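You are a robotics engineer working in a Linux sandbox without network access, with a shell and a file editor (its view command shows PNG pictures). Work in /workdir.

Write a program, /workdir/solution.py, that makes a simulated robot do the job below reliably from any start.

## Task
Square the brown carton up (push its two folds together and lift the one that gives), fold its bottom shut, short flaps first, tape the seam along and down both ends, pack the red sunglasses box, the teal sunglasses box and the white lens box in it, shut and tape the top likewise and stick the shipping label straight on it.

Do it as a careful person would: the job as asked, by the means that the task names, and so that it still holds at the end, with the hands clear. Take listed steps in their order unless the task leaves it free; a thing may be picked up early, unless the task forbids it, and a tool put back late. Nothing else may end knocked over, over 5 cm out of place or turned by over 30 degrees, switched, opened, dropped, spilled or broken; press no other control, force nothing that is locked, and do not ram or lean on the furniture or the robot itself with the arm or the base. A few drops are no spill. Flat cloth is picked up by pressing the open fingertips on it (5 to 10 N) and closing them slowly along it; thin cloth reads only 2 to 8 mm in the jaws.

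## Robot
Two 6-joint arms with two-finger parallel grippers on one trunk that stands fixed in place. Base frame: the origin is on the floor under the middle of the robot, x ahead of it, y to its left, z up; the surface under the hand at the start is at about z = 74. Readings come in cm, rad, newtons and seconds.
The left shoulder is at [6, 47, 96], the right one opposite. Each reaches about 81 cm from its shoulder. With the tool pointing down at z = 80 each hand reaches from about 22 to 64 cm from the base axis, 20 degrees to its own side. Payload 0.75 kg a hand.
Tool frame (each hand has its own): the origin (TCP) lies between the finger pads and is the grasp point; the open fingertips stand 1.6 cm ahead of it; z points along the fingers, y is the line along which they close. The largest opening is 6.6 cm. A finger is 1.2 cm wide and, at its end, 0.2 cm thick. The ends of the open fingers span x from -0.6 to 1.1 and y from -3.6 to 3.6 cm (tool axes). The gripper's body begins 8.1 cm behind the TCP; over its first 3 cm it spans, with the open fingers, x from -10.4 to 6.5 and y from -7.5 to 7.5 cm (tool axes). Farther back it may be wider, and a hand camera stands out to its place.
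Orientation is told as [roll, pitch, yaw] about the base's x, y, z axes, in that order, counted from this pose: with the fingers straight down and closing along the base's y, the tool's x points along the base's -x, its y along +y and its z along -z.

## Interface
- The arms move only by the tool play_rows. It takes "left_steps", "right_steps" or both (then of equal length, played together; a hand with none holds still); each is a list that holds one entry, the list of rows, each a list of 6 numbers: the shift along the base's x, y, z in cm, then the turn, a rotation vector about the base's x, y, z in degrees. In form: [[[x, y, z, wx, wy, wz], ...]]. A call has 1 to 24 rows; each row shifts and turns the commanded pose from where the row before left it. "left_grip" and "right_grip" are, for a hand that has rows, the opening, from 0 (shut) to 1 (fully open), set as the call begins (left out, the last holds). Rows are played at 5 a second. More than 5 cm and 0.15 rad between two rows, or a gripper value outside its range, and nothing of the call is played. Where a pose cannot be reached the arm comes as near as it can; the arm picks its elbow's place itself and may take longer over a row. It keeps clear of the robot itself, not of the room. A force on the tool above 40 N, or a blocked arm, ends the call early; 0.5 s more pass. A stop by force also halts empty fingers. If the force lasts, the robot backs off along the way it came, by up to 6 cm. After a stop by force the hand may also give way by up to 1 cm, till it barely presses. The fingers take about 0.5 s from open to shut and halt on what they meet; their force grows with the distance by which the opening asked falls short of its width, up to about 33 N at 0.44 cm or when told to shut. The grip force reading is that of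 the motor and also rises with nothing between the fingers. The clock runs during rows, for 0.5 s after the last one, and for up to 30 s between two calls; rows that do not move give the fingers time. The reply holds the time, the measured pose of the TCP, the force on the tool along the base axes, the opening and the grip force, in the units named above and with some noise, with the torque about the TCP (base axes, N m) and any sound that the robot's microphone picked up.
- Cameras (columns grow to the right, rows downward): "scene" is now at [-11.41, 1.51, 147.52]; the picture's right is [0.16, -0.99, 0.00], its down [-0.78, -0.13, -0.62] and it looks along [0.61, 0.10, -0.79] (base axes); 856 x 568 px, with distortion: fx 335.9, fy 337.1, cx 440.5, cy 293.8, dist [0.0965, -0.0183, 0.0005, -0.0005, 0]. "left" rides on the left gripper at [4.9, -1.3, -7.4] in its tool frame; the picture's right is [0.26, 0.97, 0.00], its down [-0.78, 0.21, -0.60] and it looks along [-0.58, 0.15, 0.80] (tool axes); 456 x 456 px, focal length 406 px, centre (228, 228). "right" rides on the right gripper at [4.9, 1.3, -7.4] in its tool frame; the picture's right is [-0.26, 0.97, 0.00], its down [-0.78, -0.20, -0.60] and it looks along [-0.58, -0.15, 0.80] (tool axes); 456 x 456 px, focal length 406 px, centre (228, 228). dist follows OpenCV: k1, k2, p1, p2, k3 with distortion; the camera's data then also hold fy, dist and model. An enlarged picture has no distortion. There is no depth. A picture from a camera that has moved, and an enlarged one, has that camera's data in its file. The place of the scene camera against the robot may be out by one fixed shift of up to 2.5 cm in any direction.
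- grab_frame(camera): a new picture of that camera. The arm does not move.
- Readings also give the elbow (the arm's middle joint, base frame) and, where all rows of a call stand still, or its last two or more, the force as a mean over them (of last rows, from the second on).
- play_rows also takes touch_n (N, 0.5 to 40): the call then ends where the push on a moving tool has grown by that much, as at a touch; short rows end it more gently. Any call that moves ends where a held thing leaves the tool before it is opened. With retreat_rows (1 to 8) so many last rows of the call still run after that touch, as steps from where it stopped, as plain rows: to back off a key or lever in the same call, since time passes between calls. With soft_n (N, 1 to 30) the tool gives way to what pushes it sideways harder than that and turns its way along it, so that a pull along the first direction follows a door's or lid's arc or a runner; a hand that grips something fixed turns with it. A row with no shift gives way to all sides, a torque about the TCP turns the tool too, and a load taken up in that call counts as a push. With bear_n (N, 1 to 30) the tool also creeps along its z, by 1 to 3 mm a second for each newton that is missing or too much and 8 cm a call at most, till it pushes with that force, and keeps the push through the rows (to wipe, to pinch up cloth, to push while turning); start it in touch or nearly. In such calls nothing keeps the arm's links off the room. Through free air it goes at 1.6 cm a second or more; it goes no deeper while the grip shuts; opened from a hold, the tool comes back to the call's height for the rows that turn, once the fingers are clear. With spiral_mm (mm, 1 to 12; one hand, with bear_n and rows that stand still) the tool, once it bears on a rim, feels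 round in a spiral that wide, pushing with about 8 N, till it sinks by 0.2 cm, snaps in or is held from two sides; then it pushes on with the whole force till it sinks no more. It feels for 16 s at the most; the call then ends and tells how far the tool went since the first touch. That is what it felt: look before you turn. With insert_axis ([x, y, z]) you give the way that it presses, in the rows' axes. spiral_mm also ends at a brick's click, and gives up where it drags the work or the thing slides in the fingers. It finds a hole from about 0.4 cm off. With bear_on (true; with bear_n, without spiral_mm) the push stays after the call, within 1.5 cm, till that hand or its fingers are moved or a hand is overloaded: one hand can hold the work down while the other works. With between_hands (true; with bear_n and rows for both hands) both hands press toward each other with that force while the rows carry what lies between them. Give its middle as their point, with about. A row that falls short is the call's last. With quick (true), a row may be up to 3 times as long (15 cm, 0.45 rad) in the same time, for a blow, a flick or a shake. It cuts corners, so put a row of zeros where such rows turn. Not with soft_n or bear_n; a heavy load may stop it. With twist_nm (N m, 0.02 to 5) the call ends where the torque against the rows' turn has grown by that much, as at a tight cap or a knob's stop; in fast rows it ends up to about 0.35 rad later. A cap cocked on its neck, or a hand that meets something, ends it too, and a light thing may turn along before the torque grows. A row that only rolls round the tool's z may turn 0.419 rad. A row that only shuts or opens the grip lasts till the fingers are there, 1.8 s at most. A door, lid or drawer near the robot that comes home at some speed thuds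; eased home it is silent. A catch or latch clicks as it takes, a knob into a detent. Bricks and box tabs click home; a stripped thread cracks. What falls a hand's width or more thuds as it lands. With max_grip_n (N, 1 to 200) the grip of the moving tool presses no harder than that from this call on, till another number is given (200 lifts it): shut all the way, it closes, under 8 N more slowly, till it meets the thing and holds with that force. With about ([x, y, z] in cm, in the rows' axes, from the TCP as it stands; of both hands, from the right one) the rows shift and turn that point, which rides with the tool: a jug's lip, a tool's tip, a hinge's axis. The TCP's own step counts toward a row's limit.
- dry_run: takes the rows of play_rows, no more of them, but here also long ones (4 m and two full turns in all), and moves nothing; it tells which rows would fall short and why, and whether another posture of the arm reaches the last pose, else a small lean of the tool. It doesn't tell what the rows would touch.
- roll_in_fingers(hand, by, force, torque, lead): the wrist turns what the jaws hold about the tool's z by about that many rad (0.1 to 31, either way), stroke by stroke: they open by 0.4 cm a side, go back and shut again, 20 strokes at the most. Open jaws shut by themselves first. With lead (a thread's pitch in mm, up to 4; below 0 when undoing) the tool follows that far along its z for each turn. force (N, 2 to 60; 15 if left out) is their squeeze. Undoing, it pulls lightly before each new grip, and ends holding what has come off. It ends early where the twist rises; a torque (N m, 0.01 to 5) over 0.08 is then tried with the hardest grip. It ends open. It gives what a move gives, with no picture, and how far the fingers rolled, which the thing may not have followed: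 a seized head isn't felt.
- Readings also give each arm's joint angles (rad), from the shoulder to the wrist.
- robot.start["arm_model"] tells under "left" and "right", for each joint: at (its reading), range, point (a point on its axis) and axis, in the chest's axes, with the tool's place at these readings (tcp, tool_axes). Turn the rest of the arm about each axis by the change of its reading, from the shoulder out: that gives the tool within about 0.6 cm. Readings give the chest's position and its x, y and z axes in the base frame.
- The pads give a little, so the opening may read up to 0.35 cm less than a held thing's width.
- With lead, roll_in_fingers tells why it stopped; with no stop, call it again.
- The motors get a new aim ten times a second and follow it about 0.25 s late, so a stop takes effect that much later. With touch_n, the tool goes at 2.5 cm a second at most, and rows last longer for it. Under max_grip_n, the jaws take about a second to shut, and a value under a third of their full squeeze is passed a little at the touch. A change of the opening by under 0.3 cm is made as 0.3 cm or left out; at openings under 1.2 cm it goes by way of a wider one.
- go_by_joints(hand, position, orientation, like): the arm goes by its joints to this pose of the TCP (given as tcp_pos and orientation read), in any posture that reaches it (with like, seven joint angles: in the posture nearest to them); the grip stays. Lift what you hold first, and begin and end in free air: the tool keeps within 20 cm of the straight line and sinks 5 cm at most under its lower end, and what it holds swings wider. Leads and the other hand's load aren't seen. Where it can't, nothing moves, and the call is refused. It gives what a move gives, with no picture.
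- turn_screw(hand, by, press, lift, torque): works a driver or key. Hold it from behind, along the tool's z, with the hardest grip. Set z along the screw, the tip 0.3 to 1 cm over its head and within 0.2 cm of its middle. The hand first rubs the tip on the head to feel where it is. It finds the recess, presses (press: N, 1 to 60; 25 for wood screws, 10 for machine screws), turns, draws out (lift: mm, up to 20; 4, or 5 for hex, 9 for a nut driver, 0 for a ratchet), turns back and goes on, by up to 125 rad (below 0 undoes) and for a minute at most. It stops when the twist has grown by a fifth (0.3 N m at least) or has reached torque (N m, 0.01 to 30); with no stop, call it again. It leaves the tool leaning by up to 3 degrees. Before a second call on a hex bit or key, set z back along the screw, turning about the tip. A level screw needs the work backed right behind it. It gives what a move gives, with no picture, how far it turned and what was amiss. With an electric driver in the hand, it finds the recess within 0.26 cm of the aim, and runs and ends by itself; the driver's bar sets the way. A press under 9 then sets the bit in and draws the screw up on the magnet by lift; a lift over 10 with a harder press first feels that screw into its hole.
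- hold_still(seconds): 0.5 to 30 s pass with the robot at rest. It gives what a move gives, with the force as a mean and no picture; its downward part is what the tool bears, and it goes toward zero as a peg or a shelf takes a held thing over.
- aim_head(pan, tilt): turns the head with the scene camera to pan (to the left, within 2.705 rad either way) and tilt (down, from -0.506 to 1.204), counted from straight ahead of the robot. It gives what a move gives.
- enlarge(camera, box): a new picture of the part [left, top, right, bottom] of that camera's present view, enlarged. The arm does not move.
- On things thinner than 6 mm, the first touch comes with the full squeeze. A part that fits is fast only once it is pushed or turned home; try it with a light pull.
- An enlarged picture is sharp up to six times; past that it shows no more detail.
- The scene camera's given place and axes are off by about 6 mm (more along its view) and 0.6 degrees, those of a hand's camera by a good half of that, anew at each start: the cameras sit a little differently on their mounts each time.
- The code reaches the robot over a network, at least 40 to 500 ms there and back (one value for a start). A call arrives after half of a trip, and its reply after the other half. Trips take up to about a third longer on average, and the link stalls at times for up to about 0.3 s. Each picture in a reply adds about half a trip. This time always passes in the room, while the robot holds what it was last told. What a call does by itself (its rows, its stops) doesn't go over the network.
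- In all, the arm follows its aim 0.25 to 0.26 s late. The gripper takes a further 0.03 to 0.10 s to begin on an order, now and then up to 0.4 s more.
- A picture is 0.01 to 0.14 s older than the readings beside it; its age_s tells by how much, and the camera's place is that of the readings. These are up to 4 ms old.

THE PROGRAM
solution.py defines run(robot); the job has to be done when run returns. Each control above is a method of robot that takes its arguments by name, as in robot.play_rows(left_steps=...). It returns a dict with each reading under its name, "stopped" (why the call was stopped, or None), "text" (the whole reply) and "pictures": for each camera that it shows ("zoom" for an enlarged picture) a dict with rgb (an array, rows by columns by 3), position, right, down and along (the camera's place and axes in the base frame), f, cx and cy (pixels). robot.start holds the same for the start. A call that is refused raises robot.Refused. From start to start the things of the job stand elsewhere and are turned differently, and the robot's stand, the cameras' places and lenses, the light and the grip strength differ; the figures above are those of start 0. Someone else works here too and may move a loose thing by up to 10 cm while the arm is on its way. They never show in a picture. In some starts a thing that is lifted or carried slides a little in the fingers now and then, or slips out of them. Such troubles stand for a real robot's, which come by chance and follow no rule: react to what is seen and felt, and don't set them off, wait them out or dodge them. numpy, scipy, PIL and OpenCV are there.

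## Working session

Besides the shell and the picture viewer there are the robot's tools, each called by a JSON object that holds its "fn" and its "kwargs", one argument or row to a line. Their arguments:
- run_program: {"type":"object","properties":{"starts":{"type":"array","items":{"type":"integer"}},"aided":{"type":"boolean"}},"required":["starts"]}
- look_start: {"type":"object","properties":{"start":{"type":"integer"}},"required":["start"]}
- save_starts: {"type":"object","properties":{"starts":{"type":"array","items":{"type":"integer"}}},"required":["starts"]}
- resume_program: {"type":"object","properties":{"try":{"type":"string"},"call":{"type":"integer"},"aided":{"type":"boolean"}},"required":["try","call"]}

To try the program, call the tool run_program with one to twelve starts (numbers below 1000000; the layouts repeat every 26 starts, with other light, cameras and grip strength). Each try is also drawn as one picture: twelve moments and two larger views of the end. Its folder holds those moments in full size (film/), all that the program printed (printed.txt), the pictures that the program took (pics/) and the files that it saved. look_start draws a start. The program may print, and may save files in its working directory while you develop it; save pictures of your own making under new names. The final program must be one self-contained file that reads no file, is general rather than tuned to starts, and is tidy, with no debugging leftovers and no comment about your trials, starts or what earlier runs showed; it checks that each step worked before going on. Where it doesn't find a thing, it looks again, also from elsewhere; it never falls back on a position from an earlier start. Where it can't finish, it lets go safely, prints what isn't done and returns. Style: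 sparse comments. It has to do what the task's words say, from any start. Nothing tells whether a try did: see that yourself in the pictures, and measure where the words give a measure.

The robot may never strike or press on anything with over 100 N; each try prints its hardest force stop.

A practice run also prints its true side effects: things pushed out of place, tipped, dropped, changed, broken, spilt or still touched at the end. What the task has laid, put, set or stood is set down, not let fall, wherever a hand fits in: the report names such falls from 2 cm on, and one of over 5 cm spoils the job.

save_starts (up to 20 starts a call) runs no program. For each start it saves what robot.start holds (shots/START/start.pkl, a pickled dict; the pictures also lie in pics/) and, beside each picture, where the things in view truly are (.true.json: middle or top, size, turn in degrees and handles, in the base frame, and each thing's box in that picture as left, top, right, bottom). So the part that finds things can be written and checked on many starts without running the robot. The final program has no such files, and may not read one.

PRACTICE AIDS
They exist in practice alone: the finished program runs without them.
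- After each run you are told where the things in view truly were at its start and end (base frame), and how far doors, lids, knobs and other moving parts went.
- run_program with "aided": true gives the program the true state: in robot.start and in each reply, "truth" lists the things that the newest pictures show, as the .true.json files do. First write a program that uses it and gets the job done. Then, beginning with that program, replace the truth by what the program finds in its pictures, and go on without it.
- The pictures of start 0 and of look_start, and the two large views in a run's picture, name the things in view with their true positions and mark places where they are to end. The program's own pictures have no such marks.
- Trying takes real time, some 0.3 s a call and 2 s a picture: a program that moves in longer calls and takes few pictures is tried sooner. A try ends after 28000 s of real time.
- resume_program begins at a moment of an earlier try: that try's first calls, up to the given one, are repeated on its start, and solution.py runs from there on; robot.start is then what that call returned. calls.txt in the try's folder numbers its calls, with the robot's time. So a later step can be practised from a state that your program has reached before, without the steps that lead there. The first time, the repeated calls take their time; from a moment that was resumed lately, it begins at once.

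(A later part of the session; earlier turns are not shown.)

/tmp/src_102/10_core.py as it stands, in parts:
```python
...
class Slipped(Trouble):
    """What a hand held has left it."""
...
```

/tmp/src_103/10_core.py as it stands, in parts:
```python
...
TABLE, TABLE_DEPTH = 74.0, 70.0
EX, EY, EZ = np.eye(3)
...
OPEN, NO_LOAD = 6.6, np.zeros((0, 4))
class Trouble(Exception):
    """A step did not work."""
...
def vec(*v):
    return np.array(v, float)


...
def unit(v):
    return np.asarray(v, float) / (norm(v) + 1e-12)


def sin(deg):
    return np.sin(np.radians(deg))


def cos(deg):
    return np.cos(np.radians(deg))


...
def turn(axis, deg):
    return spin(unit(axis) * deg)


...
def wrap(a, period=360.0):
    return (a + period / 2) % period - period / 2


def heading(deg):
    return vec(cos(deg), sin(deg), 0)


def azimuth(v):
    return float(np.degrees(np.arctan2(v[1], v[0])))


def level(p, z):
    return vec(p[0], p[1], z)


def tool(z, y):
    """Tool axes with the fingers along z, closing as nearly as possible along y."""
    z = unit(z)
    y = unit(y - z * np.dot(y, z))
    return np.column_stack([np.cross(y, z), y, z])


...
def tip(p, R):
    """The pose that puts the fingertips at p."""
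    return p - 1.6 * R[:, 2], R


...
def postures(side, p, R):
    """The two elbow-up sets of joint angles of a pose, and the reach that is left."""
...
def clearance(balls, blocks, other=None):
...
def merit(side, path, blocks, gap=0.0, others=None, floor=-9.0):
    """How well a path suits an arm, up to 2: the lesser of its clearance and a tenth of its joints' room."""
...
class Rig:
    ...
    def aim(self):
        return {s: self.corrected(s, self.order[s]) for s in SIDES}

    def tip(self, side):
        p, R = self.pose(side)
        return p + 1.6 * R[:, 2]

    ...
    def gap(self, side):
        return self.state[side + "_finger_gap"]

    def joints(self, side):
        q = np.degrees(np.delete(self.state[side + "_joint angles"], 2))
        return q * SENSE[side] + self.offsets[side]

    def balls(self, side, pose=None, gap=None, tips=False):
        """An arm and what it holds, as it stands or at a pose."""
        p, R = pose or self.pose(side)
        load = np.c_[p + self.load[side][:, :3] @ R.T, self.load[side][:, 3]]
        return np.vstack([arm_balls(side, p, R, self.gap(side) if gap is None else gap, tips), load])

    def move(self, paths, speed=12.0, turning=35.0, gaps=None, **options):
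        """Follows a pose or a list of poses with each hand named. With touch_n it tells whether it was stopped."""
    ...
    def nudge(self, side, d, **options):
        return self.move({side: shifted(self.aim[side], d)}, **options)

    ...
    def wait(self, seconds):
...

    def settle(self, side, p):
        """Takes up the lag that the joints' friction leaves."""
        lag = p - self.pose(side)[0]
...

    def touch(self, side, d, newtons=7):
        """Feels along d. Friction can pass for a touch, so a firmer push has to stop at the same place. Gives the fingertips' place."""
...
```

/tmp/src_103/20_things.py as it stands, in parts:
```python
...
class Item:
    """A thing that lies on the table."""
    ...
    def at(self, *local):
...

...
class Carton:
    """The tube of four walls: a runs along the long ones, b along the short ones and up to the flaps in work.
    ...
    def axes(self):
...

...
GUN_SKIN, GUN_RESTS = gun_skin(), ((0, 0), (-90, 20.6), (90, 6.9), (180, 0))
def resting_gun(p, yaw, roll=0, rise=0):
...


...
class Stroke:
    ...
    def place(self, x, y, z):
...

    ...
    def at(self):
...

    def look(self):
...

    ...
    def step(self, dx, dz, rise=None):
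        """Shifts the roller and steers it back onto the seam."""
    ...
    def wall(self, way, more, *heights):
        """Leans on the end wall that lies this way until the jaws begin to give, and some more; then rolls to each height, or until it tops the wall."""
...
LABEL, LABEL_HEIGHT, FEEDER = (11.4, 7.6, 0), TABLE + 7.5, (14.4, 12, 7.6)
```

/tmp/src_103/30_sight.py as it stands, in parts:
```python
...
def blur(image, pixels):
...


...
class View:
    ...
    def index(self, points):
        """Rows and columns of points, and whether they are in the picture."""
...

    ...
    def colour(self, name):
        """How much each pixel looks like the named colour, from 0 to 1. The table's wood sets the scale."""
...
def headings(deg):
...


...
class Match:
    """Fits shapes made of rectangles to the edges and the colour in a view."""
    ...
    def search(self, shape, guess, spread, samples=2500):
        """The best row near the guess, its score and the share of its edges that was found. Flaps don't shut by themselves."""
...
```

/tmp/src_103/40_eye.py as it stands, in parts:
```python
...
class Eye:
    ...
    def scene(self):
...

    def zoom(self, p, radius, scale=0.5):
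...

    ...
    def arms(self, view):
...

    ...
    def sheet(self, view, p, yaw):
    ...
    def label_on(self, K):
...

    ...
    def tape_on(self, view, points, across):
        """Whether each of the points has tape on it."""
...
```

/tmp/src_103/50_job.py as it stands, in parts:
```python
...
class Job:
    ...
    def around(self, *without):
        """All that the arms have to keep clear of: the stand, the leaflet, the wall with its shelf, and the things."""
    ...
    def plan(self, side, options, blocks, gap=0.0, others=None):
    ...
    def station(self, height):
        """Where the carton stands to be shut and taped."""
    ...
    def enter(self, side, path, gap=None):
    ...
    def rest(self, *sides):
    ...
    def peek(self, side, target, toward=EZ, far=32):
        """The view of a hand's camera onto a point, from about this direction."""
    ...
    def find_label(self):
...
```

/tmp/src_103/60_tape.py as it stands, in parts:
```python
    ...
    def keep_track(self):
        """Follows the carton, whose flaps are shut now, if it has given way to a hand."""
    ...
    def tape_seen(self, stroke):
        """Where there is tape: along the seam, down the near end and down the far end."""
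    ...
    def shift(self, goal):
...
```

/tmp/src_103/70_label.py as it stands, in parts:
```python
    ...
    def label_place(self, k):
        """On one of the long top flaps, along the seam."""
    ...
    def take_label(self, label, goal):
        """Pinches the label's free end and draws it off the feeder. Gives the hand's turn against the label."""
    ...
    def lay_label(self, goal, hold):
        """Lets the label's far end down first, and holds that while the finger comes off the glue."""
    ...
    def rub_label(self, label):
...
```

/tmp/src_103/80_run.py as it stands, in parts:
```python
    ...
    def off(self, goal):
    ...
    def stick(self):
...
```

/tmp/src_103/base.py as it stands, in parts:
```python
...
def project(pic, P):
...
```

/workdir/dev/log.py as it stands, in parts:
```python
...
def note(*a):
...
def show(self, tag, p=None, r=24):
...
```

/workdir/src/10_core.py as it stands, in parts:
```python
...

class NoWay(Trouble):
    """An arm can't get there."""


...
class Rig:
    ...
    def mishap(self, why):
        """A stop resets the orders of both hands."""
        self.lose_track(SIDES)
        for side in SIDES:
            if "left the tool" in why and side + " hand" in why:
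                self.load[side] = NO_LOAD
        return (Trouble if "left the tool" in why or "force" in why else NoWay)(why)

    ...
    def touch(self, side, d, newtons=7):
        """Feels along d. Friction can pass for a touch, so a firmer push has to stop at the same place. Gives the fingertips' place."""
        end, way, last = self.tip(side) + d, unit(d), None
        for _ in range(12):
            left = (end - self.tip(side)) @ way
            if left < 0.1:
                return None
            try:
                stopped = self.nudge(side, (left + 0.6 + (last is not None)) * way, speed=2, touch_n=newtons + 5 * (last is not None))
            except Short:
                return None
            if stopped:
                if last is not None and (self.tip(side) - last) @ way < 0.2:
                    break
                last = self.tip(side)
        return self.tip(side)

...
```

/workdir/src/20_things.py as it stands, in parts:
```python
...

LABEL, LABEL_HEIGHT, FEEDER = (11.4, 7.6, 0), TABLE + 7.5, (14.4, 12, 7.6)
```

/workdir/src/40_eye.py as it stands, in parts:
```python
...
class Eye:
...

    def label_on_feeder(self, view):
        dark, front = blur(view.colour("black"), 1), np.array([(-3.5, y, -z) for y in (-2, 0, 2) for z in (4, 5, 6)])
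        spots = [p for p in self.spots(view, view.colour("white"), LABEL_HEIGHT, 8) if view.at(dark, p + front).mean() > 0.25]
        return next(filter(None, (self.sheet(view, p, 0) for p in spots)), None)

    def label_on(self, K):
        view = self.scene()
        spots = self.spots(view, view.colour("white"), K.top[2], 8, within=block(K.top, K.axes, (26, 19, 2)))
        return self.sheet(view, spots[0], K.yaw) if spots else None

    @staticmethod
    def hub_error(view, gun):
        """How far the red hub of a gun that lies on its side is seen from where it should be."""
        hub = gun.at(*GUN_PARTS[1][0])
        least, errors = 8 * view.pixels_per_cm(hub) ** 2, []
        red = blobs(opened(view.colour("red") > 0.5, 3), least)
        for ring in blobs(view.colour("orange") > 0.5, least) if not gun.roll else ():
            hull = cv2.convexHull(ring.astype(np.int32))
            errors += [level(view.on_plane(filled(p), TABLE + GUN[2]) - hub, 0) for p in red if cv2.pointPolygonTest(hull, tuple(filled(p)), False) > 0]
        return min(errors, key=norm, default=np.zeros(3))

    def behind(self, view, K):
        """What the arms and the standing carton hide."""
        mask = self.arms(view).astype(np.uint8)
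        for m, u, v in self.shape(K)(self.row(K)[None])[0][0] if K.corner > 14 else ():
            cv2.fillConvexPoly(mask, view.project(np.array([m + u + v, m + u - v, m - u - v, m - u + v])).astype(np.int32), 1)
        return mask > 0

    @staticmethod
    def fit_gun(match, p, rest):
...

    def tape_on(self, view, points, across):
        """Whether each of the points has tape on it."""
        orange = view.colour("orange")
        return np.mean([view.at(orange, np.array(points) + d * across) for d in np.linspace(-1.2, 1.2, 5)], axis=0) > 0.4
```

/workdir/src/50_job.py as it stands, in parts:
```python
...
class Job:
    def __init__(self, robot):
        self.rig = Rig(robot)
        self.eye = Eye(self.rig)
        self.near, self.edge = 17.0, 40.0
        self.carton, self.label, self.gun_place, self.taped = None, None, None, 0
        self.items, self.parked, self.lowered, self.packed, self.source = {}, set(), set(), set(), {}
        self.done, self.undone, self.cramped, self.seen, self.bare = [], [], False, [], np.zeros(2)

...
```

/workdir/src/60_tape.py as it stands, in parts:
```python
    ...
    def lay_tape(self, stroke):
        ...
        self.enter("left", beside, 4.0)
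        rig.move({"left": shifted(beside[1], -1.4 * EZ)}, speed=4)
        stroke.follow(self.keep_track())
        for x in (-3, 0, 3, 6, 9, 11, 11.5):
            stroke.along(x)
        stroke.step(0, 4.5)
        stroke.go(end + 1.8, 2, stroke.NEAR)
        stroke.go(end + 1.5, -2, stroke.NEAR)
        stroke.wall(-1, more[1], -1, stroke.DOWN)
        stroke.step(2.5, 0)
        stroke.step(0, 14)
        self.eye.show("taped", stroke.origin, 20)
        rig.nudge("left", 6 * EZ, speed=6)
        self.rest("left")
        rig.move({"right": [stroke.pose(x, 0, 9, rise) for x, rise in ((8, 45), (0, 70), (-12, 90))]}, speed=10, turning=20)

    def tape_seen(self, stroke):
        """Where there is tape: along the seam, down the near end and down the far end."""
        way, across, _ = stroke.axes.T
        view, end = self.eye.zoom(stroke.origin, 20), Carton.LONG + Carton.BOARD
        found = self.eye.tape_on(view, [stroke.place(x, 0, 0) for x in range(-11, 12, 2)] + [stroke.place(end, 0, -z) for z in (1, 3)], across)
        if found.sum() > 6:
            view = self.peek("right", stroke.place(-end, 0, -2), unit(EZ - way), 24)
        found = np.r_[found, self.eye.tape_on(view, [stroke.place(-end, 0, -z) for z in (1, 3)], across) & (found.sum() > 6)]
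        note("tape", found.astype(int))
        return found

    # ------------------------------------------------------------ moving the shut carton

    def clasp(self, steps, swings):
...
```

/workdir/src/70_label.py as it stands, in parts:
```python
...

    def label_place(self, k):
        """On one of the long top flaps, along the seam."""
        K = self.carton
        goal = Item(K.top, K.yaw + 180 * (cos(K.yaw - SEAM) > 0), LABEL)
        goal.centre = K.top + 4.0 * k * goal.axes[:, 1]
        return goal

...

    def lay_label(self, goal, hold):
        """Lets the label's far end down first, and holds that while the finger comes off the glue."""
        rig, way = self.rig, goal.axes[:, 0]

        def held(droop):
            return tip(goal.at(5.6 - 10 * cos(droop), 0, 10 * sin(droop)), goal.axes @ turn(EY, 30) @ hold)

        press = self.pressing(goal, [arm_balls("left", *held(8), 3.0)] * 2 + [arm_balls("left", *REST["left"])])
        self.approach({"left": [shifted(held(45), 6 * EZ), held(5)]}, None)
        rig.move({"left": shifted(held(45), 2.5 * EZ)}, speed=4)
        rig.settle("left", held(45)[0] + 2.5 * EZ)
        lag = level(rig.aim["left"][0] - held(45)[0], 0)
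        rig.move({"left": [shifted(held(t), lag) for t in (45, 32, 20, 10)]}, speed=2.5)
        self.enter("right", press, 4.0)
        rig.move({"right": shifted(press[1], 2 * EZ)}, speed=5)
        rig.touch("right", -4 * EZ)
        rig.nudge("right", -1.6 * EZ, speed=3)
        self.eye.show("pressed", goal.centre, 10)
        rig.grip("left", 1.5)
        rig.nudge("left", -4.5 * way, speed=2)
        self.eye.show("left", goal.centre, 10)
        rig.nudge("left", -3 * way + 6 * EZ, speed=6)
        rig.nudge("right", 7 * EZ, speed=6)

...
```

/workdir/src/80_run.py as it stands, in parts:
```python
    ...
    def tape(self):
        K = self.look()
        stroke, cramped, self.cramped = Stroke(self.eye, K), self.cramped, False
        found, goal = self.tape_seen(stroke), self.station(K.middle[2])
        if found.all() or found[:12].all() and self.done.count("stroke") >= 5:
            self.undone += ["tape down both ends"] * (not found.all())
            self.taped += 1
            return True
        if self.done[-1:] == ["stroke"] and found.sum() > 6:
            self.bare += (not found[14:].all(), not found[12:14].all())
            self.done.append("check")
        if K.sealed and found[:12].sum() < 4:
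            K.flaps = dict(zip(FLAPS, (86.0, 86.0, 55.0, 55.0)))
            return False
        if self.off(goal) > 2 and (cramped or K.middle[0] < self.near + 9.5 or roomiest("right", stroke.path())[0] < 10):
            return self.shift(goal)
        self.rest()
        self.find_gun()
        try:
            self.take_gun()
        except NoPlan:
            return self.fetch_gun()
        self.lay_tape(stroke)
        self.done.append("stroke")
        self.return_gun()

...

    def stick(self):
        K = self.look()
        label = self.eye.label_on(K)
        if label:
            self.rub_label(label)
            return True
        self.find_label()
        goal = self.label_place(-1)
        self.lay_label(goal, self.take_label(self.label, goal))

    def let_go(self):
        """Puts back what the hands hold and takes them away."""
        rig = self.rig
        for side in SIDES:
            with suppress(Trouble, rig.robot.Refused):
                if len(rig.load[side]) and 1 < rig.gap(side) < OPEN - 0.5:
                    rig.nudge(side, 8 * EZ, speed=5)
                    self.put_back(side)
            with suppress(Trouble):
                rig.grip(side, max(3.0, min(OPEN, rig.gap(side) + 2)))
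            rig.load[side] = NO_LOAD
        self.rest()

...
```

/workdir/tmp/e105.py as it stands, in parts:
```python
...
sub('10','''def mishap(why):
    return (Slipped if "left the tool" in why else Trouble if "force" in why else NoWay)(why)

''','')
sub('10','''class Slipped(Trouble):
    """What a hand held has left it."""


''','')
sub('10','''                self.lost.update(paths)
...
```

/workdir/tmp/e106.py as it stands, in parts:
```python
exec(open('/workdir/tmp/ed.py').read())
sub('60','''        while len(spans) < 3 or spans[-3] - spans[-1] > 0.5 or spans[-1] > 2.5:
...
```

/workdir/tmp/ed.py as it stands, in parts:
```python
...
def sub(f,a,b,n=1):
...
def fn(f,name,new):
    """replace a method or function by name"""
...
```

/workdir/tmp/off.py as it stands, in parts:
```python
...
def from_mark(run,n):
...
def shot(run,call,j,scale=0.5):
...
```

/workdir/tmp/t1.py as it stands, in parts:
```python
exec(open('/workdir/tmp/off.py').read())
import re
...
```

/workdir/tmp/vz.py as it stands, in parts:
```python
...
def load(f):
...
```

View /workdir/tmp/m.png

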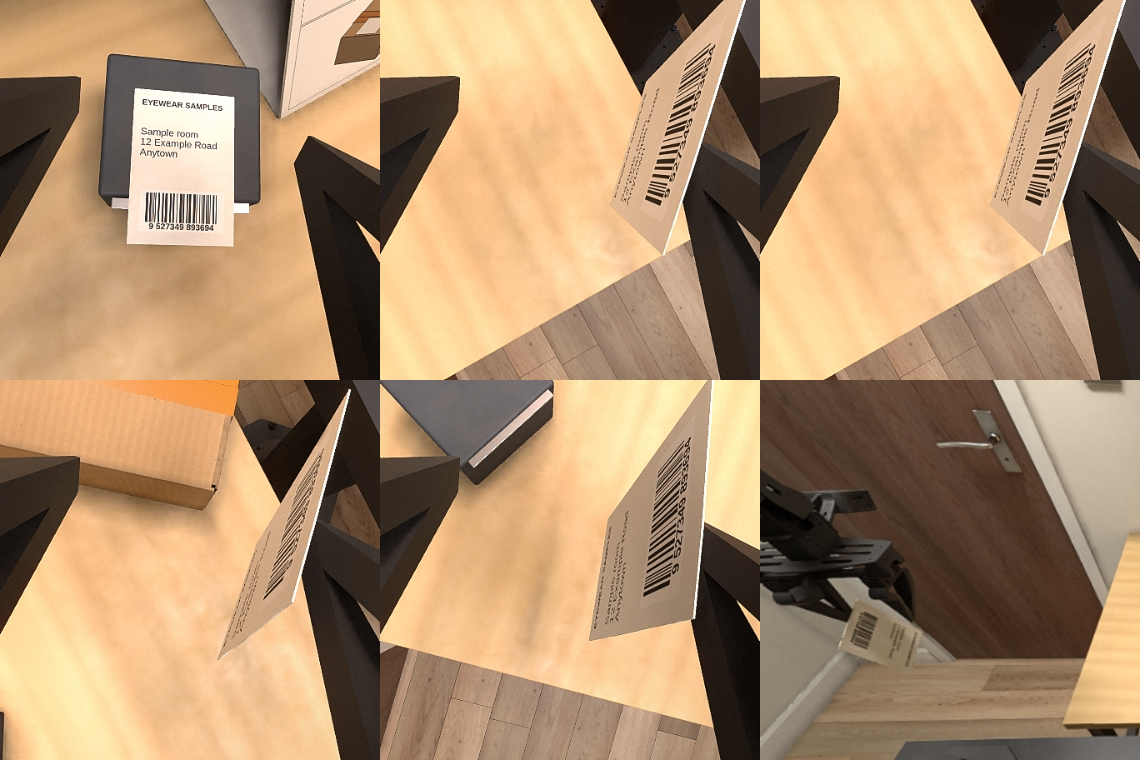

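```bash
cd /workdir && sed -n '96,261p' src/30_sight.py; cat dev/lab.py | head -40
```

```text
        most = np.max(steep, 0) + 1e-6
        return [ramp(g - blur(g, 4), 0.002, 0.016) * ramp(g / most, 0.55, 0.85) for g in steep]


def headings(deg):
    return np.stack([cos(deg), sin(deg), 0 * deg], -1)


def carton_panels(q, height, based, sealed):
    """The carton as rectangles (middle and two half sides) for rows q of x, y, yaw, corner and four flap angles.

    It lies on a long wall if height is None. A rectangle's four edges and its colour get weights; shared edges count once."""
    a, corner, K = headings(q[:, 2]), q[:, 3:4], Carton
    up = headings(q[:, 2] - 90) if height is None else np.tile(EZ, (len(q), 1))
    b = cos(corner) * a + sin(corner) * np.cross(up, a)
    middle = np.c_[q[:, :2], np.full(len(q), height or TABLE + K.BOARD)] + (height is None) * K.WIDE * b
    panels, weights = [], []
    for i, (kind, k) in enumerate(FLAPS):
        short = kind == "short"
        u = k * np.cross(up, b) if short else -k * np.cross(up, a)
        wall, half = middle + k * (K.LONG * a if short else K.WIDE * b) - 0.2 * u, (K.WIDE * b if short else K.LONG * a)
        high, t = K.WALL - short * K.BOARD, q[:, 4 + i:5 + i]
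        d = sin(t) * u + cos(t) * up
        panels.append((wall, half, high * up))
        weights.append((short, short, 0.7, 0 if sealed else 0.7, 1))
        if not sealed:
            panels.append((wall + (high + 0.2 * sin(t)) * up + K.FLAP / 2 * d, half, K.FLAP / 2 * d))
            weights.append((0.7, 0.7, 0, 1.3, 1))
        if not based:
            panels.append((wall - (high + K.FLAP / 2) * up, half, K.FLAP / 2 * up))
            weights.append((short, short, 1, 0, 1))
    if sealed:
        panels.append((middle + (K.WALL + 0.3) * up, (K.LONG + 0.2) * a, (K.WIDE + 0.2) * b))
        weights.append((1.3, 1.3, 1.3, 1.3, 1))
    if based:
        panels.append((middle - (K.WALL + 0.2) * up, K.LONG * a, K.WIDE * b))
        weights.append((0, 0, 0, 0, 1))
    return np.transpose(panels, (2, 0, 1, 3)), np.array(weights, float)


def box_panels(q, size, floor, sides=1):
    """A box or, with no height, a sheet, for rows q of x, y and yaw."""
    middle = np.c_[q[:, :2], np.full(len(q), floor + size[2] / 2)]
    x, y, z = headings(q[:, 2]) * size[0] / 2, headings(q[:, 2] + 90) * size[1] / 2, np.tile(EZ * size[2] / 2, (len(q), 1))
    panels = [(middle + z, x, y)] + [(middle + k * out, along, z) for out, along in ((x, y), (y, x)) for k in (-1, 1) if size[2]]
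    weights = [(1, 1, 1, 1, 1)] + [(0.5, 0.5, 0.7, 0, sides)] * (len(panels) - 1)
    return np.transpose(panels, (2, 0, 1, 3)), np.array(weights, float)


class Match:
    """Fits shapes made of rectangles to the edges and the colour in a view."""
    ALONG = np.linspace(-0.84, 0.84, 6)
    SPOTS = np.vstack([np.c_[np.full(6, k), t] for t in [ALONG] for k in (-1, 1)] + [np.c_[t, np.full(6, k)] for t in [ALONG] for k in (-1, 1)]
                      + [list(product((-0.7, 0, 0.7), repeat=2))])

    def __init__(self, view, near, colour, weight, hidden, before=()):
        middle, _, half = STAND[0]
        self.view, self.cm = view, view.pixels_per_cm(near)
        self.before = np.reshape([(middle + half * EZ, half * EX, half * EY), *before], (1, -1, 3, 3))
        self.open = ~hidden
        self.colour = weight * (2 * view.colour(colour) - 1)
        sharp = view.edges(1.4 * self.cm)
        self.levels = []
        for reach in (1.0, 0.45, 0.14):
            disc = cv2.getStructuringElement(cv2.MORPH_ELLIPSE, (2 * int(0.7 * reach * self.cm) + 1,) * 2)
            self.levels.append(np.array([blur(cv2.dilate(e, disc), 0.6 * reach * self.cm) for e in sharp]))

    def score(self, shape, q, level):
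        """For each row of q: the length of edge that is found, less what is missing, plus the area in the right colour; and the share found."""
        panels, weights = shape(q)
        view, n = self.view, len(q)
        points = panels[:, :, None, 0] + self.SPOTS @ panels[:, :, 1:]
        frames = np.concatenate([panels, np.repeat(self.before, n, 0)], 1) - [view.origin, 0 * EZ, 0 * EZ]
        duals = np.linalg.inv(frames + 1e-4 * np.eye(3)).transpose(0, 2, 3, 1).reshape(n, 3, -1)
        depth, u, v = np.split((points.reshape(n, -1, 3) - view.origin).astype(np.float32) @ duals.astype(np.float32), 3, axis=2)
        behind = ((depth > 1.009) & (np.maximum(np.abs(u), np.abs(v)) < depth)).any(2).reshape(points.shape[:3])
        rows, columns, inside = view.index(points)
        seen = inside & ~behind & self.open[rows, columns]
        sides = (view.project(panels[:, :, :1] + panels[:, :, 1:]) - view.project(panels[:, :, :1] - panels[:, :, 1:])) / self.cm
        area = np.abs(sides[..., 0, 0] * sides[..., 1, 1] - sides[..., 0, 1] * sides[..., 1, 0])
        sides = sides[:, :, [1, 1, 0, 0]]
        lengths = np.linalg.norm(sides, axis=3)
        lengths *= weights[:, :4] * (0.5 + 0.5 * ramp(area / (lengths.max(2) + 1e-6), 0, 0.9))[..., None]
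        bins = np.rint(np.arctan2(sides[..., 1], sides[..., 0]) * 12 / np.pi).astype(int) % 12
        share = np.repeat(lengths / 6, 6, 2) * seen[..., :24]
        found = (self.levels[level][np.repeat(bins, 6, 2), rows[..., :24], columns[..., :24]] * share).sum((1, 2))
        coloured = ((self.colour[rows[..., 24:], columns[..., 24:]] * seen[..., 24:]).mean(2) * area) @ weights[:, 4]
        return found - 0.25 * share.sum((1, 2)) + coloured, found / (share.sum((1, 2)) + 1)

    def search(self, shape, guess, spread, samples=2500):
        """The best row near the guess, its score and the share of its edges that was found. Flaps don't shut by themselves."""
        dice, guess, spread = np.random.default_rng(0), vec(*guess), vec(*spread)
        n, step = len(guess), vec(1, 1, 4, 5, 8, 8, 8, 8)[:len(guess)] * (spread > 0)

        def rate(q, level):
            doubt = np.log1p((((q - guess) / (spread + 1e-9)) ** 2)).sum(1) + np.maximum(q - guess - 12, 0)[:, 4:].sum(1)
            return np.concatenate([self.score(shape, q[i:i + 150], level)[0] for i in range(0, len(q), 150)]) - 1.5 * doubt

        def improve(q, level, size, count):
            trials = q[:, None] + size * step * dice.normal(size=(len(q), count, n)) * (dice.random((len(q), count, n)) < 0.5)
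            trials[:, 0] = q
            return trials[np.arange(len(q)), rate(trials.reshape(-1, n), level).reshape(len(q), -1).argmax(1)]

        def sweep(q, level):
            for i in np.flatnonzero(spread[4:]) + 4:
                trials = np.repeat(q[:, None], 27, 1)
                trials[:, 1:, i] = np.arange(-20, 106, 5)
                q = trials[np.arange(len(q)), rate(trials.reshape(-1, n), level).reshape(len(q), -1).argmax(1)]
            return q

        def best(q, level, count):
            kept = []
            for row in q[np.argsort(-rate(q, level))[:200]]:
                if len(kept) < count and all((np.abs(row - k) > 1.2 * step + 1e-6).any() for k in kept):
                    kept.append(row)
            return np.array(kept)

        q = guess + dice.uniform(-1, 1, (samples, n)) * spread * (np.arange(n) < 4) * np.linspace(0.3, 3, samples)[:, None] ** [1, 1, 0.6, 0.6, 0, 0, 0, 0][:n]
        q = best(q, 0, 8)
        for level, size, count in ((0, 1.2, 8), (0, 0.8, 5), (1, 0.5, 3), (1, 0.35, 2), (2, 0.2, 1), (2, 0.12, 1)):
            for _ in range(3):
                q = improve(q, level, size, 30)
            q = best(sweep(q, level) if size in (1.2, 0.5) else q, level, count)
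        score, share = self.score(shape, q, 2)
        return q[0], score[0], share[0]


def ring(x, y, z, radius, count):
    return [(vec(x, y, z) + radius * heading(t), 3.14 * radius / count * heading(t + 90)) for t in np.linspace(0, 360, count, False)]


class GunMatch(Match):
    """Fits the rims of the roll, its hub and the roller, and the edge of the tape between them. A shape gives the gun's middle and axes."""
    PIECES = np.array(ring(3.8, 1, -2.4, 5.35, 32) + ring(3.8, 1, 2.4, 5.35, 32) + ring(3.8, 1, 2.4, 3.75, 24) + 2 * ring(14.2, -5.1, 2.5, 1.3, 12)
                      + [(p, vec(0.4, -0.8, 0)) for p in np.linspace((9.2, 2.1, 2.4), (12.8, -5.2, 2.4), 8)])
    HUB = np.array(ring(3.8, 1, 2.4, 2.6, 12))[:, 0]

    def score(self, shape, q, level):
        middles, axes = shape(q)
        points, ways = np.einsum("nij,pkj->knpi", axes, self.PIECES)
        points += middles[:, None]
        rows, columns, seen = self.view.index(points)
        seen[:, :32] &= (np.cross(ways[:, :32], axes[:, None, :, 2]) * (self.view.origin - points[:, :32])).sum(2) > 0
        d = self.view.project(points + ways) - self.view.project(points - ways)
        share = np.linalg.norm(self.PIECES[:, 1], axis=1) * 2 * (seen & self.open[rows, columns])
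        found = (self.levels[level][np.rint(np.arctan2(d[..., 1], d[..., 0]) * 12 / np.pi).astype(int) % 12, rows, columns] * share).sum(1)
        rows, columns, _ = self.view.index(middles[:, None] + self.HUB @ axes.transpose(0, 2, 1))
        return 2 * (found - 0.25 * share.sum(1)) + self.colour[rows, columns].sum(1), found / (share.sum(1) + 20)


class SkinMatch(Match):
    """Fits the red and the orange parts of the gun. A shape gives its middle and axes."""

    def __init__(self, view, near, hidden):
        colours = np.dstack([(2 * view.colour(name) - 1) * ~hidden for name in ("red", "orange")])
        self.view, self.open = view, ~hidden
        self.levels = [blur(colours, reach * view.pixels_per_cm(near)) for reach in (0.9, 0.55, 0.35)]

    def score(self, shape, q, level):
        middles, axes = shape(q)
        points, normals = (GUN_SKIN[:, i:i + 3] @ axes.transpose(0, 2, 1) for i in (0, 3))
        rays = self.view.origin - middles
        rows, columns, seen = self.view.index(points + middles[:, None])
        areas = np.maximum((normals * rays[:, None]).sum(2), 0) / np.linalg.norm(rays, axis=1)[:, None] * (seen & self.open[rows, columns])
        found = (self.levels[level][rows, columns, GUN_SKIN[:, 6].astype(int)] * areas).sum(1)
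        return found, found / (areas.sum(1) + 10)


def run(robot):
    j = Job(Logged(robot)); rig = j.rig
    j.persist(j.calibrate, 2); j.look(); j.find_label()
    label = j.label; j.carton = j.station(ON_BOTTOM); j.carton.flaps = dict.fromkeys(FLAPS, 90.0)
    goal = j.label_place(-1); way = label.axes[:, 0]
    def tell(tag):
        j.eye.zoom(label.at(-5, 0, 1), 9)
        t = TRUTH.get("shipping label", {})
        note(tag, rig.robot.n, "tip", (rig.tip("left") - label.centre) @ label.axes, "gap", rig.gap("left"), rig.force("left").round(), "label", (vec(*t["centre"]) - label.centre) @ label.axes, t["yaw"], t["tilt"], t["foot_top_z"])
    grip = level(label.at(-4.6, 0, 0), LABEL_HEIGHT)
    options = []
    for aside, q, dip in product((0, -15, 15, -30, 30), (1, -1), (25,)):
        hold = tool(heading(aside), q * EZ)
        R = label.axes @ turn(EY, dip) @ hold
        path = [tip(grip - back * way + up * EZ, R) for back, up in ((5, 8), (4, 0), (0, 0), (4, 3), (8, 10))]
        path += [tip(goal.at(-4.4, 0, z), goal.axes @ turn(EY, 30) @ hold) for z in (14, 0)]
        options.append((abs(aside) / 30 + dip / 50, path, hold, (aside, q, dip)))
    path, hold, _ = j.plan("left", options, j.around("carton"), 3.0)
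    j.enter("left", path, 3.5)
    rig.move({"left": path[1]}, speed=6)
    rig.settle("left", path[1][0])
    rig.nudge("left", 4 * way, speed=4)
    tell("in")
    rig.grip("left", 0, max_grip_n=200)
    tell("shut")
    for leg in (3, 3, 4):
        try:
            rig.move({"left": path[3:5] if leg == 3 and not rig.lost else path[4]}, speed=3)
            tell("drawn"); break
        except Slipped:
            tell("SLIPPED")
    j.eye.zoom(rig.tip("left"), 14); j.eye.hand("left")
    j.enter("left", path[5:]); j.eye.zoom(rig.tip("left"), 14); j.eye.hand("left"); note("end", rig.robot.n, rig.tip("left"), TRUTH.get("shipping label"))
```

```bash
cd /workdir && cat > tmp/e1.py <<'E'
exec(open('/workdir/tmp/ed.py').read())
sub('10','''class NoWay(Trouble):''','''class Slipped(Trouble):
    """A thing has left the fingers."""


class NoWay(Trouble):''')
sub('10','''        return (Trouble if "left the tool" in why or "force" in why else NoWay)(why)''','''        return (Slipped if "left the tool" in why else Trouble if "force" in why else NoWay)(why)''')
sub('10','''            if stopped:
                if last is not None and (self.tip(side) - last) @ way < 0.2:
                    break
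                last = self.tip(side)
        return''','''            if last is not None and (self.tip(side) - last) @ way < 0.25:
                if not stopped:
                    self.nudge(side, -way * max(0, (self.aim[side][0] - self.pose(side)[0]) @ way - 0.5), speed=4)
                break
            if stopped or last is not None:
                last = self.tip(side)
        return''')
# tape check
sub('40','''    def tape_on(self, view, points, across):
        """Whether each of the points has tape on it."""
        orange = view.colour("orange")
        return np.mean([view.at(orange, np.array(points) + d * across) for d in np.linspace(-1.2, 1.2, 5)], axis=0) > 0.4''','''    @staticmethod
    def tape_on_top(view, points, across):
        orange = view.colour("orange")
        return np.mean([view.at(orange, np.array(points) + d * across) for d in np.linspace(-1.2, 1.2, 5)], axis=0) > 0.4

    @staticmethod
    def tape_on_wall(view, points, across):
        """Whether each of the points is yellower than the card beside it, which may be in deep shade."""
        log = np.log(blur(view.rgb, 0.7) + 4)
        on, beside = (np.mean([view.at(log[..., 1] - log[..., 2], np.array(points) + d * across) for d in ds], axis=0)
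                      for ds in ((-1, 0, 1), (-5.5, -4.5, 4.5, 5.5)))
        return on - beside > 0.15''')
fn('60','tape_seen','''    def tape_seen(self, stroke):
        """Where there is tape: along the seam, down the far end and down the near end."""
        way, across, _ = stroke.axes.T
        view, end, depths = self.eye.zoom(stroke.origin, 20), Carton.LONG + Carton.BOARD, (1.4, 3.1, 5)
        top = self.eye.tape_on_top(view, [stroke.place(x, 0, 0) for x in range(-11, 12, 2)], across)
        ends = np.zeros((2, 3), bool)
        if top.sum() > 6:
            ends[1] = self.eye.tape_on_wall(view, [stroke.place(end, 0, -z) for z in depths], across)
            view = self.peek("right", stroke.place(-end, 0, -2), unit(EZ - way), 24)
            ends[0] = self.eye.tape_on_wall(view, [stroke.place(-end, 0, -z) for z in depths], across)
        note("tape", top.astype(int), *ends.astype(int))
        return top, ends
''')
sub('80','''        found, goal = self.tape_seen(stroke), self.station(K.middle[2])
        if found.all() or found[:12].all() and self.done.count("stroke") >= 5:
            self.undone += ["tape down both ends"] * (not found.all())
            self.taped += 1
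            return True
        if self.done[-1:] == ["stroke"] and found.sum() > 6:
            self.bare += (not found[14:].all(), not found[12:14].all())
            self.done.append("check")
        if K.sealed and found[:12].sum() < 4:''','''        (top, ends), goal, strokes = self.tape_seen(stroke), self.station(K.middle[2]), self.done.count("stroke")
        if top.all() and (ends.all() or ends[:, :2].all() and strokes >= 2 or strokes >= 5):
            self.undone += ["tape down both ends"] * (not ends[:, :2].all())
            self.taped += 1
            return True
        if self.done[-1:] == ["stroke"] and top.sum() > 6:
            self.bare += ~ends.all(axis=1)
            self.done.append("check")
        if K.sealed and top.sum() < 4:''')
sub('60','''        stroke.wall(-1, more[1], -1, stroke.DOWN)
        stroke.step(2.5, 0)
        stroke.step(0, 14)
''','''        stroke.wall(-1, more[1], -1, -4)
        stroke.wall(-1, 0.4, stroke.DOWN - 1)
        stroke.step(2.5, 0)
        stroke.step(0, 4)
        stroke.step(0, 10.5, 46)
''')
sub('60','''for x, rise in ((8, 45), (0, 70), (-12, 90))]''','''for x, rise in ((8, 52), (0, 70), (-12, 90))]''')
# label
sub('40','''    def label_on_feeder(self, view):''','''    def label_held(self, yaw):
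        """Of a label that the left hand holds out flat: how far it is shifted along and across, and turned, from the usual hold."""
        p = self.rig.tip("left")

        def shape(q):
            x, y = headings(yaw + q[:, 2]), headings(yaw + q[:, 2] + 90)
            along = cos(q[:, 3:]) * x - sin(q[:, 3:]) * EZ
            middle = p + q[:, :1] * x + q[:, 1:2] * y + (LABEL[0] / 2 - LABEL_BITE) * along
            return np.stack([middle, LABEL[0] / 2 * along, LABEL[1] / 2 * y], 1)[:, None], np.ones((1, 5))

        view = self.zoom(p + 4 * heading(yaw), 13)
        q, score, share = Match(view, p, "white", 0.25, self.arms(view)).search(shape, (0, 0, 0, 8), (0.8, 0.8, 25, 10), 1500)
        note("in hand", q, score, share)
        return q[:3] if share > 0.5 and score > 18 else None

    def label_on_feeder(self, view):''')
sub('20','''LABEL, LABEL_HEIGHT, FEEDER = (11.4, 7.6, 0), TABLE + 7.5, (14.4, 12, 7.6)''','''LABEL, LABEL_HEIGHT, LABEL_BITE, FEEDER = (11.4, 7.6, 0), TABLE + 7.5, 1.4, (14.4, 12, 7.6)
LABEL_BALLS = np.array([(0, 0, 5.5, 3.8), (0, 0, 8.5, 3.8)])''')
sub('70','''    def label_place(self, k):''','''    def label_place(self):''')
sub('70','''K.top + 4.0 * k * goal.axes[:, 1]''','''K.top - 3.8 * goal.axes[:, 1]''')
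fn('70','take_label','''    def take_label(self):
        """Pinches the label's free end and draws it off the feeder. A hand's camera tells its distance best, the scene camera its turn."""
        rig, goal = self.rig, self.label_place()
        near = self.eye.sheet(self.peek("left", self.label.centre, far=26), self.label.centre, self.label.yaw) or self.label
        label = Item(near.centre, self.label.yaw, LABEL)
        grip, way = level(label.at(LABEL_BITE - LABEL[0] / 2, 0, 0), LABEL_HEIGHT), label.axes[:, 0]
        options = []
        for aside, q, dip in product(range(-45, 46, 15), (1, -1), (18, 25)):
            hold = tool(heading(aside), q * EZ)
            path = [tip(grip - back * way + up * EZ, label.axes @ turn(EY, dip) @ hold) for back, up in ((5, 8), (4, 0), (0, 0), (4, 3), (8, 10))]
            laying = merit("left", [tip(goal.at(-4.4, 0, z), goal.axes @ turn(EY, 30) @ hold) for z in (14, 0)], self.around("carton"), 3.0)
            options += [(abs(aside) / 30 + dip / 50 - min(laying, 1), path, hold, (aside, q, dip))] * int(laying > 0)
        path, self.label_hold, _ = self.plan("left", options, self.around(), 3.0)
        self.enter("left", path, 3.5)
        rig.move({"left": path[1]}, speed=6)
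        rig.settle("left", path[1][0])
        rig.nudge("left", 4 * way, speed=4)
        rig.settle("left", path[2][0])
        rig.grip("left", 0, max_grip_n=200)
        self.eye.show("pinched", grip, 9)
        with suppress(Slipped):
            rig.move({"left": path[3]}, speed=3)
        rig.move({"left": path[4]}, speed=3)

    def label_in_hand(self):
        """Shows the label to the scene camera; one that has slipped still hangs on a finger by its glue. Gives the hand's turn and the fingertips' place on it."""
        rig, options = self.rig, []
        rig.grip("left", 0, max_grip_n=200)
        rig.load["left"] = LABEL_BALLS
        for x, y, yaw in product((38, 43), (8, 15, 22), range(-95, 0, 15)):
            pose = tip(vec(x, y, 93), turn(EZ, yaw) @ turn(EY, -8) @ self.label_hold)
            turning = min(np.abs(q - rig.joints("left")).max() for q in postures("left", *pose)[0])
            options.append((turning / 60 + max(0, 2 - clearance(rig.balls("left", pose), self.around())), [pose], yaw))
        path, yaw = self.plan("left", options, self.around())
        self.enter("left", path, 0)
        rig.wait(1)
        yaw = azimuth(rig.pose("left")[1] @ self.label_hold[0])
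        seen = self.eye.label_held(yaw)
        if seen is None:
            rig.load["left"] = NO_LOAD
            return None
        along, across, twist = seen * (np.abs(seen) > (0.7, 0.7, 4))
        return turn(EZ, -twist) @ self.label_hold, vec(LABEL_BITE - along, -across, 0)
''')
sub('70','''    def lay_label(self, goal, hold):
        """Lets the label's far end down first, and holds that while the finger comes off the glue."""
        rig, way = self.rig, goal.axes[:, 0]

        def held(droop):
            return tip(goal.at(5.6 - 10 * cos(droop), 0, 10 * sin(droop)), goal.axes @ turn(EY, 30) @ hold)
''','''    def lay_label(self, hold, bite):
        """Lets the label's far end down first, and holds that while the finger comes off the glue."""
        self.keep_track()
        rig, goal, free = self.rig, self.label_place(), LABEL[0] - bite[0]
        way = goal.axes[:, 0]

        def held(droop):
            return tip(goal.at(5.6 - free * cos(droop), bite[1], free * sin(droop)), goal.axes @ turn(EY, 30) @ hold)
''')
sub('70','''        rig.grip("left", 1.5)
''','''        rig.grip("left", 1.5)
        rig.load["left"] = NO_LOAD
''')
fn('80','stick','''    def stick(self):
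        K = self.look()
        label = self.eye.label_on(K)
        if label:
            self.rub_label(label)
            self.undone += ["stick the label on straight"] * (abs(wrap(label.yaw - K.yaw, 90)) > 8)
            return True
        held = self.label_hold is not None and self.label_in_hand()
        if not held:
            self.rest()
            self.find_label()
            try:
                self.take_label()
            except NoPlan:
                return self.shift(Carton(K.middle - 4 * EY, K.a))
            held = self.label_in_hand()
        if not held:
            raise Trouble("the label isn't in the hand")
        self.lay_label(*held)
''')
sub('80','''            with suppress(Trouble):
                rig.grip(side, max(3.0, min(OPEN, rig.gap(side) + 2)))
            rig.load[side] = NO_LOAD
''','''            if rig.load[side] is not LABEL_BALLS:
                with suppress(Trouble):
                    rig.grip(side, max(3.0, min(OPEN, rig.gap(side) + 2)))
                rig.load[side] = NO_LOAD
''')
sub('50','''self.carton, self.label, self.gun_place, self.taped = None, None, None, 0''','''self.carton, self.label, self.label_hold, self.gun_place, self.taped = None, None, None, None, 0''')
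E
python3 tmp/e1.py; cat tmp/ed.py; cat dev/drop.py | head -30
```

```text
import re
def sub(f,a,b,n=1):
    p='/workdir/'+(f if '/' in f else __import__('glob').glob('/workdir/src/%s*'%f)[0][9:]); s=open(p).read()
    assert s.count(a)>=1,(f,a[:60]); assert n==0 or s.count(a)==n,(f,s.count(a),a[:60])
    open(p,'w').write(s.replace(a,b))
def fn(f,name,new):
    """replace a method or function by name"""
    p='/workdir/'+(f if '/' in f else __import__('glob').glob('/workdir/src/%s*'%f)[0][9:]); L=open(p).read().split('\n')
    want=len(new.lstrip('\n'))-len(new.lstrip('\n').lstrip(' ')) if new.strip() else 4
    i=[k for k,l in enumerate(L) if re.match(r' {%d}def %s\('%(want,name),l)]; assert len(i)==1,(name,i); i=i[0]
    j=i+1
    while j<len(L) and (not L[j].strip() or len(L[j])-len(L[j].lstrip())>want): j+=1
    k=j
    while not L[k-1].strip(): k-=1
    L[i:(k if new.strip() else j)]=new.strip('\n').split('\n') if new.strip() else []
    open(p,'w').write('\n'.join(L))


def run(robot):
    j = Job(Logged(robot)); rig = j.rig
    j.persist(j.calibrate, 2); j.look(); j.find_gun(); j.find_label(); j.find_boxes()
    label = j.eye.sheet(j.peek("left", j.label.centre, far=26), j.label.centre, j.label.yaw); j.rest()
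    note("LABEL", j.label.centre, label and label.centre, TRUTH.get("shipping label", {}).get("centre"))
    dice = np.random.default_rng(int(100 * rig.reading("left")[0][0] + j.label.centre[1]))
    def truth(tag):
        t = TRUTH.get("red tape gun", {}); g = j.items.get("gun")
        note(tag, rig.robot.n, g and (g.centre.round(1), round(g.yaw), g.roll), "| truth", t.get("centre"), t.get("yaw"), t.get("tilt"))
    for trial in range(4):
        try:
            j.find_gun(); j.take_gun()
            s = Stroke(j.eye, j.station(ON_BOTTOM)); path = s.path(); via = shifted(path[0], vec(-10, -14, 0))
            qa, qb = rig.joints("right"), roomiest("right", [via] + path)[1]
            t = dice.uniform(0.35, 1)
            if qa[4] * qb[4] > 0 and t < 0.9:
                rig.move({"right": [reached("right", qa + u * (qb - qa)) for u in np.linspace(0, t, 12)[1:]]}, speed=10, turning=20)
            else:
                j.enter("right", [via] + path)
            rig.grip("right", OPEN); rig.load["right"] = np.zeros((0, 4)); note("DROP", t)
        except (Trouble, robot.Refused) as e:
            note("TROUBLE take", e); j.let_go()
        for _ in range(5):
            try:
                j.rest(); astray = j.gun_astray(); truth("SEEN")
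                if not astray: break
                j.fetch_gun()
            except (Trouble, robot.Refused) as e:
```

```bash
cd /workdir && awk '/TROUBLE 938/{on=1} on' runs/103_start15/notes.txt | grep -v -E "plan|carton [0-9]" | sed 's/  */ /g' | cut -c1-150 | head -16; python3 - <<'E'
import cv2,glob,numpy as np,os
d='/workdir/runs/103_start15'
f=sorted(glob.glob(d+'/pics/*scene.png'),key=lambda f:int(os.path.basename(f).split('_')[0]))[-1]
im=cv2.imread(f); cv2.imwrite('/workdir/tmp/m2.png',cv2.resize(im[130:400,380:785],None,fx=1.5,fy=1.5))
E
python3 tmp/pp.py 3 405 103.15:952 103.15:1020 103.15:r1024; python3 -c "
import cv2,numpy as np
a=cv2.imread('/workdir/tmp/m.png');b=cv2.imread('/workdir/tmp/m2.png');b=cv2.resize(b,(405,270));cv2.imwrite('/workdir/tmp/m.png',np.hstack([a,b]))"
```

```text
 TROUBLE 938 stopped in row 7 (right hand): the held thing left the tool; the commanded pose is now the measured one
 MARK tape 947 t=2025
 LOOK 950 z79 [ 38.4 -13. -53.9 90. 90. 90. 90. 90. ] | truth None None {}
 tape [0 0 0 0 0 0 0 0 0 0 0 0 0 0 0 0]
 MARK tape 951 t=2027
 LOOK 954 z79 [ 38.6 -13.1 -54.6 90. 86.9 89.4 55.1 54.6] | truth None None {}
 tape [0 0 0 0 0 0 0 0 0 0 0 0 0 0 0 0]
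 pair 0.87 [(0, 0, -1), (-30, 0, 1)]
 moved? brown [-0.1 0.05 0.16] 133 132 0.86
 show clasp 3 977
 MARK tape 978 t=2064
 LOOK 983 z79 [ 36.9 -16.7 -47.6 90. 84.1 89.7 47.5 52.4] | truth None None {}
 tape [0 0 0 0 0 0 0 0 0 0 0 0 0 0 0 0]
 gun [ 56.91 -46.74 76.9 ] 161.0 180 [(7, 0.06), (1, 0.01), (4, 0.06), (44, 0.42)]
 reach [-0.19 0.03 0.21]
 gap gun 2.18
```

View /workdir/tmp/m.png

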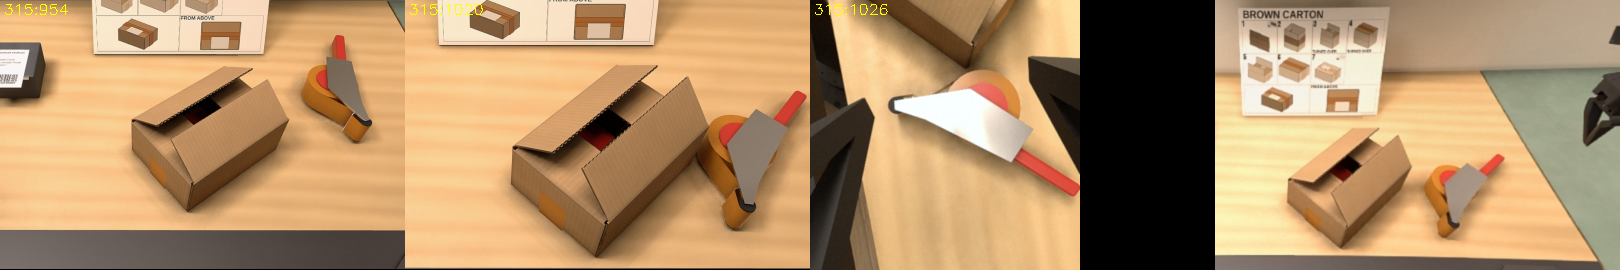

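```bash
cd /workdir && awk '/TROUBLE 938/{on=1} on' runs/103_start15/notes.txt | grep -v -E "carton [0-9]" | sed 's/  */ /g' | cut -c1-150 | sed -n '15,42p'
```

```text
 plan right 0.7 (1, 150, 105, -5.5, 0, 1, 0)
 reach [-0.19 0.03 0.21]
 gap gun 2.18
 MARK tape 997 t=2110
 LOOK 1001 z79 [ 37.1 -16.7 -46.9 90. 87.2 87.1 44.2 54.6] | truth None None {}
 tape [0 0 0 0 0 0 0 0 0 0 0 0 0 0 0 0]
 gun [ 41.17 -45.26 76.9 ] 158.8 180 [(2, 0.01), (8, 0.09), (-14, -0.13), (44, 0.42)]
 plan right 0.7 (1, 150, 105, -5.5, 0, 1, 0)
 reach [0.11 0.12 0.18]
 gap gun 2.18
 MARK tape 1015 t=2141
 LOOK 1019 z79 [ 36.9 -16.6 -46.7 90. 86.3 87. 44.6 54.1] | truth None None {}
 tape [0 0 0 0 0 0 0 0 0 0 0 0 0 0 0 0]
 gun [ 41.89 -41.84 76.9 ] 137.7 180 [(11, 0.29), (5, 0.28), (14, 0.29), (32, 0.32)]
 plan right 2.0 
 gun [ 58. -36.49 78.92] -164.7 -90 [(-2, -0.14), (0, 0.0), (-1, -0.05), (-16, -0.42)]
 plan right 2.0 
 gun [ 37.83 -42.92 76.9 ] 82.0 180 [(0, 0.04), (3, 0.14), (2, 0.07), (22, 0.46)]
 gun [ 37.96 -42.95 76.9 ] 81.8 180 [(4, 0.06), (-1, -0.02), (0, 0.0), (22, 0.46)]
 plan right 2.0 
 gun [ 39.11 -26.55 78.92] 26.0 -90 [(0, -0.0), (3, 0.18), (0, -0.03), (2, 0.16)]
 plan right 2.0 
 gun [ 42.71 -42. 76.9 ] 125.8 0 [(22, 0.43), (15, 0.37), (9, 0.22), (21, 0.42)]
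 TROUBLE 1032 the tape gun isn't to be seen
 MARK tape 1036 t=2174
 LOOK 1039 z79 [ 36.9 -16.7 -47.1 90. 84.1 89.5 45.8 50.8] | truth None None {}
 tape [0 0 0 0 0 0 0 0 0 0 0 0 0 0 0 0]
 gun [ 41.54 -43.02 76.9 ] 136.0 180 [(7, 0.41), (3, 0.15), (10, 0.51), (32, 0.33)]
```

```bash
cd /workdir && python3 - <<'E'
exec(open('/workdir/tmp/off.py').read())
j=from_mark('103_start15',1036); v=shot('103_start15',1040,j,1.0)
import re
for c in range(1040,1046):
    v=shot('103_start15',c,j,1.0)
    if abs(v.project(vec(41,-45,77))/v.size-0.5).max()<0.2: break
g=resting_gun(vec(40.9,-46.9,0),129,180,0)
ims=[]
for z in (79.7,78.5):
    xs,ys=np.arange(-18,18,0.05),np.arange(-9,9,0.05)
    P=np.stack(np.meshgrid(xs,ys),-1); W=g.centre+P[...,:1]*g.axes[:,0]+P[...,1:]*g.axes[:,1]; W[...,2]=z
    r,c_,_=v.index(W); im=v.rgb[r,c_].astype(np.uint8)[:,:,::-1].copy()
    for x in range(-15,16,5): cv2.line(im,(int((x+18)*20),0),(int((x+18)*20),360),(255,0,0),1)
    for y in range(-5,6,5): cv2.line(im,(0,int((y+9)*20)),(720,int((y+9)*20)),(255,0,0),1)
    ims.append(im)
im=v.rgb.astype(np.uint8)[:,:,::-1].copy()
pts=g.centre+GUN_SKIN[:,:3]@g.axes.T; n=GUN_SKIN[:,3:6]@g.axes.T
for p,nn,t in zip(pts,n,GUN_SKIN[:,6]):
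    if nn@(v.origin-p)>0: cv2.circle(im,tuple(int(a) for a in v.project(p)),3,(0,255,0) if t else (255,0,0),-1)
s=720/im.shape[0]; im=cv2.resize(im,None,fx=s,fy=s); w=im.shape[1]
cv2.imwrite('/workdir/tmp/m.png',np.hstack([np.vstack(ims),im[:,w//2-330:w//2+330]]))
print(c)
E
```

```text
1041
```

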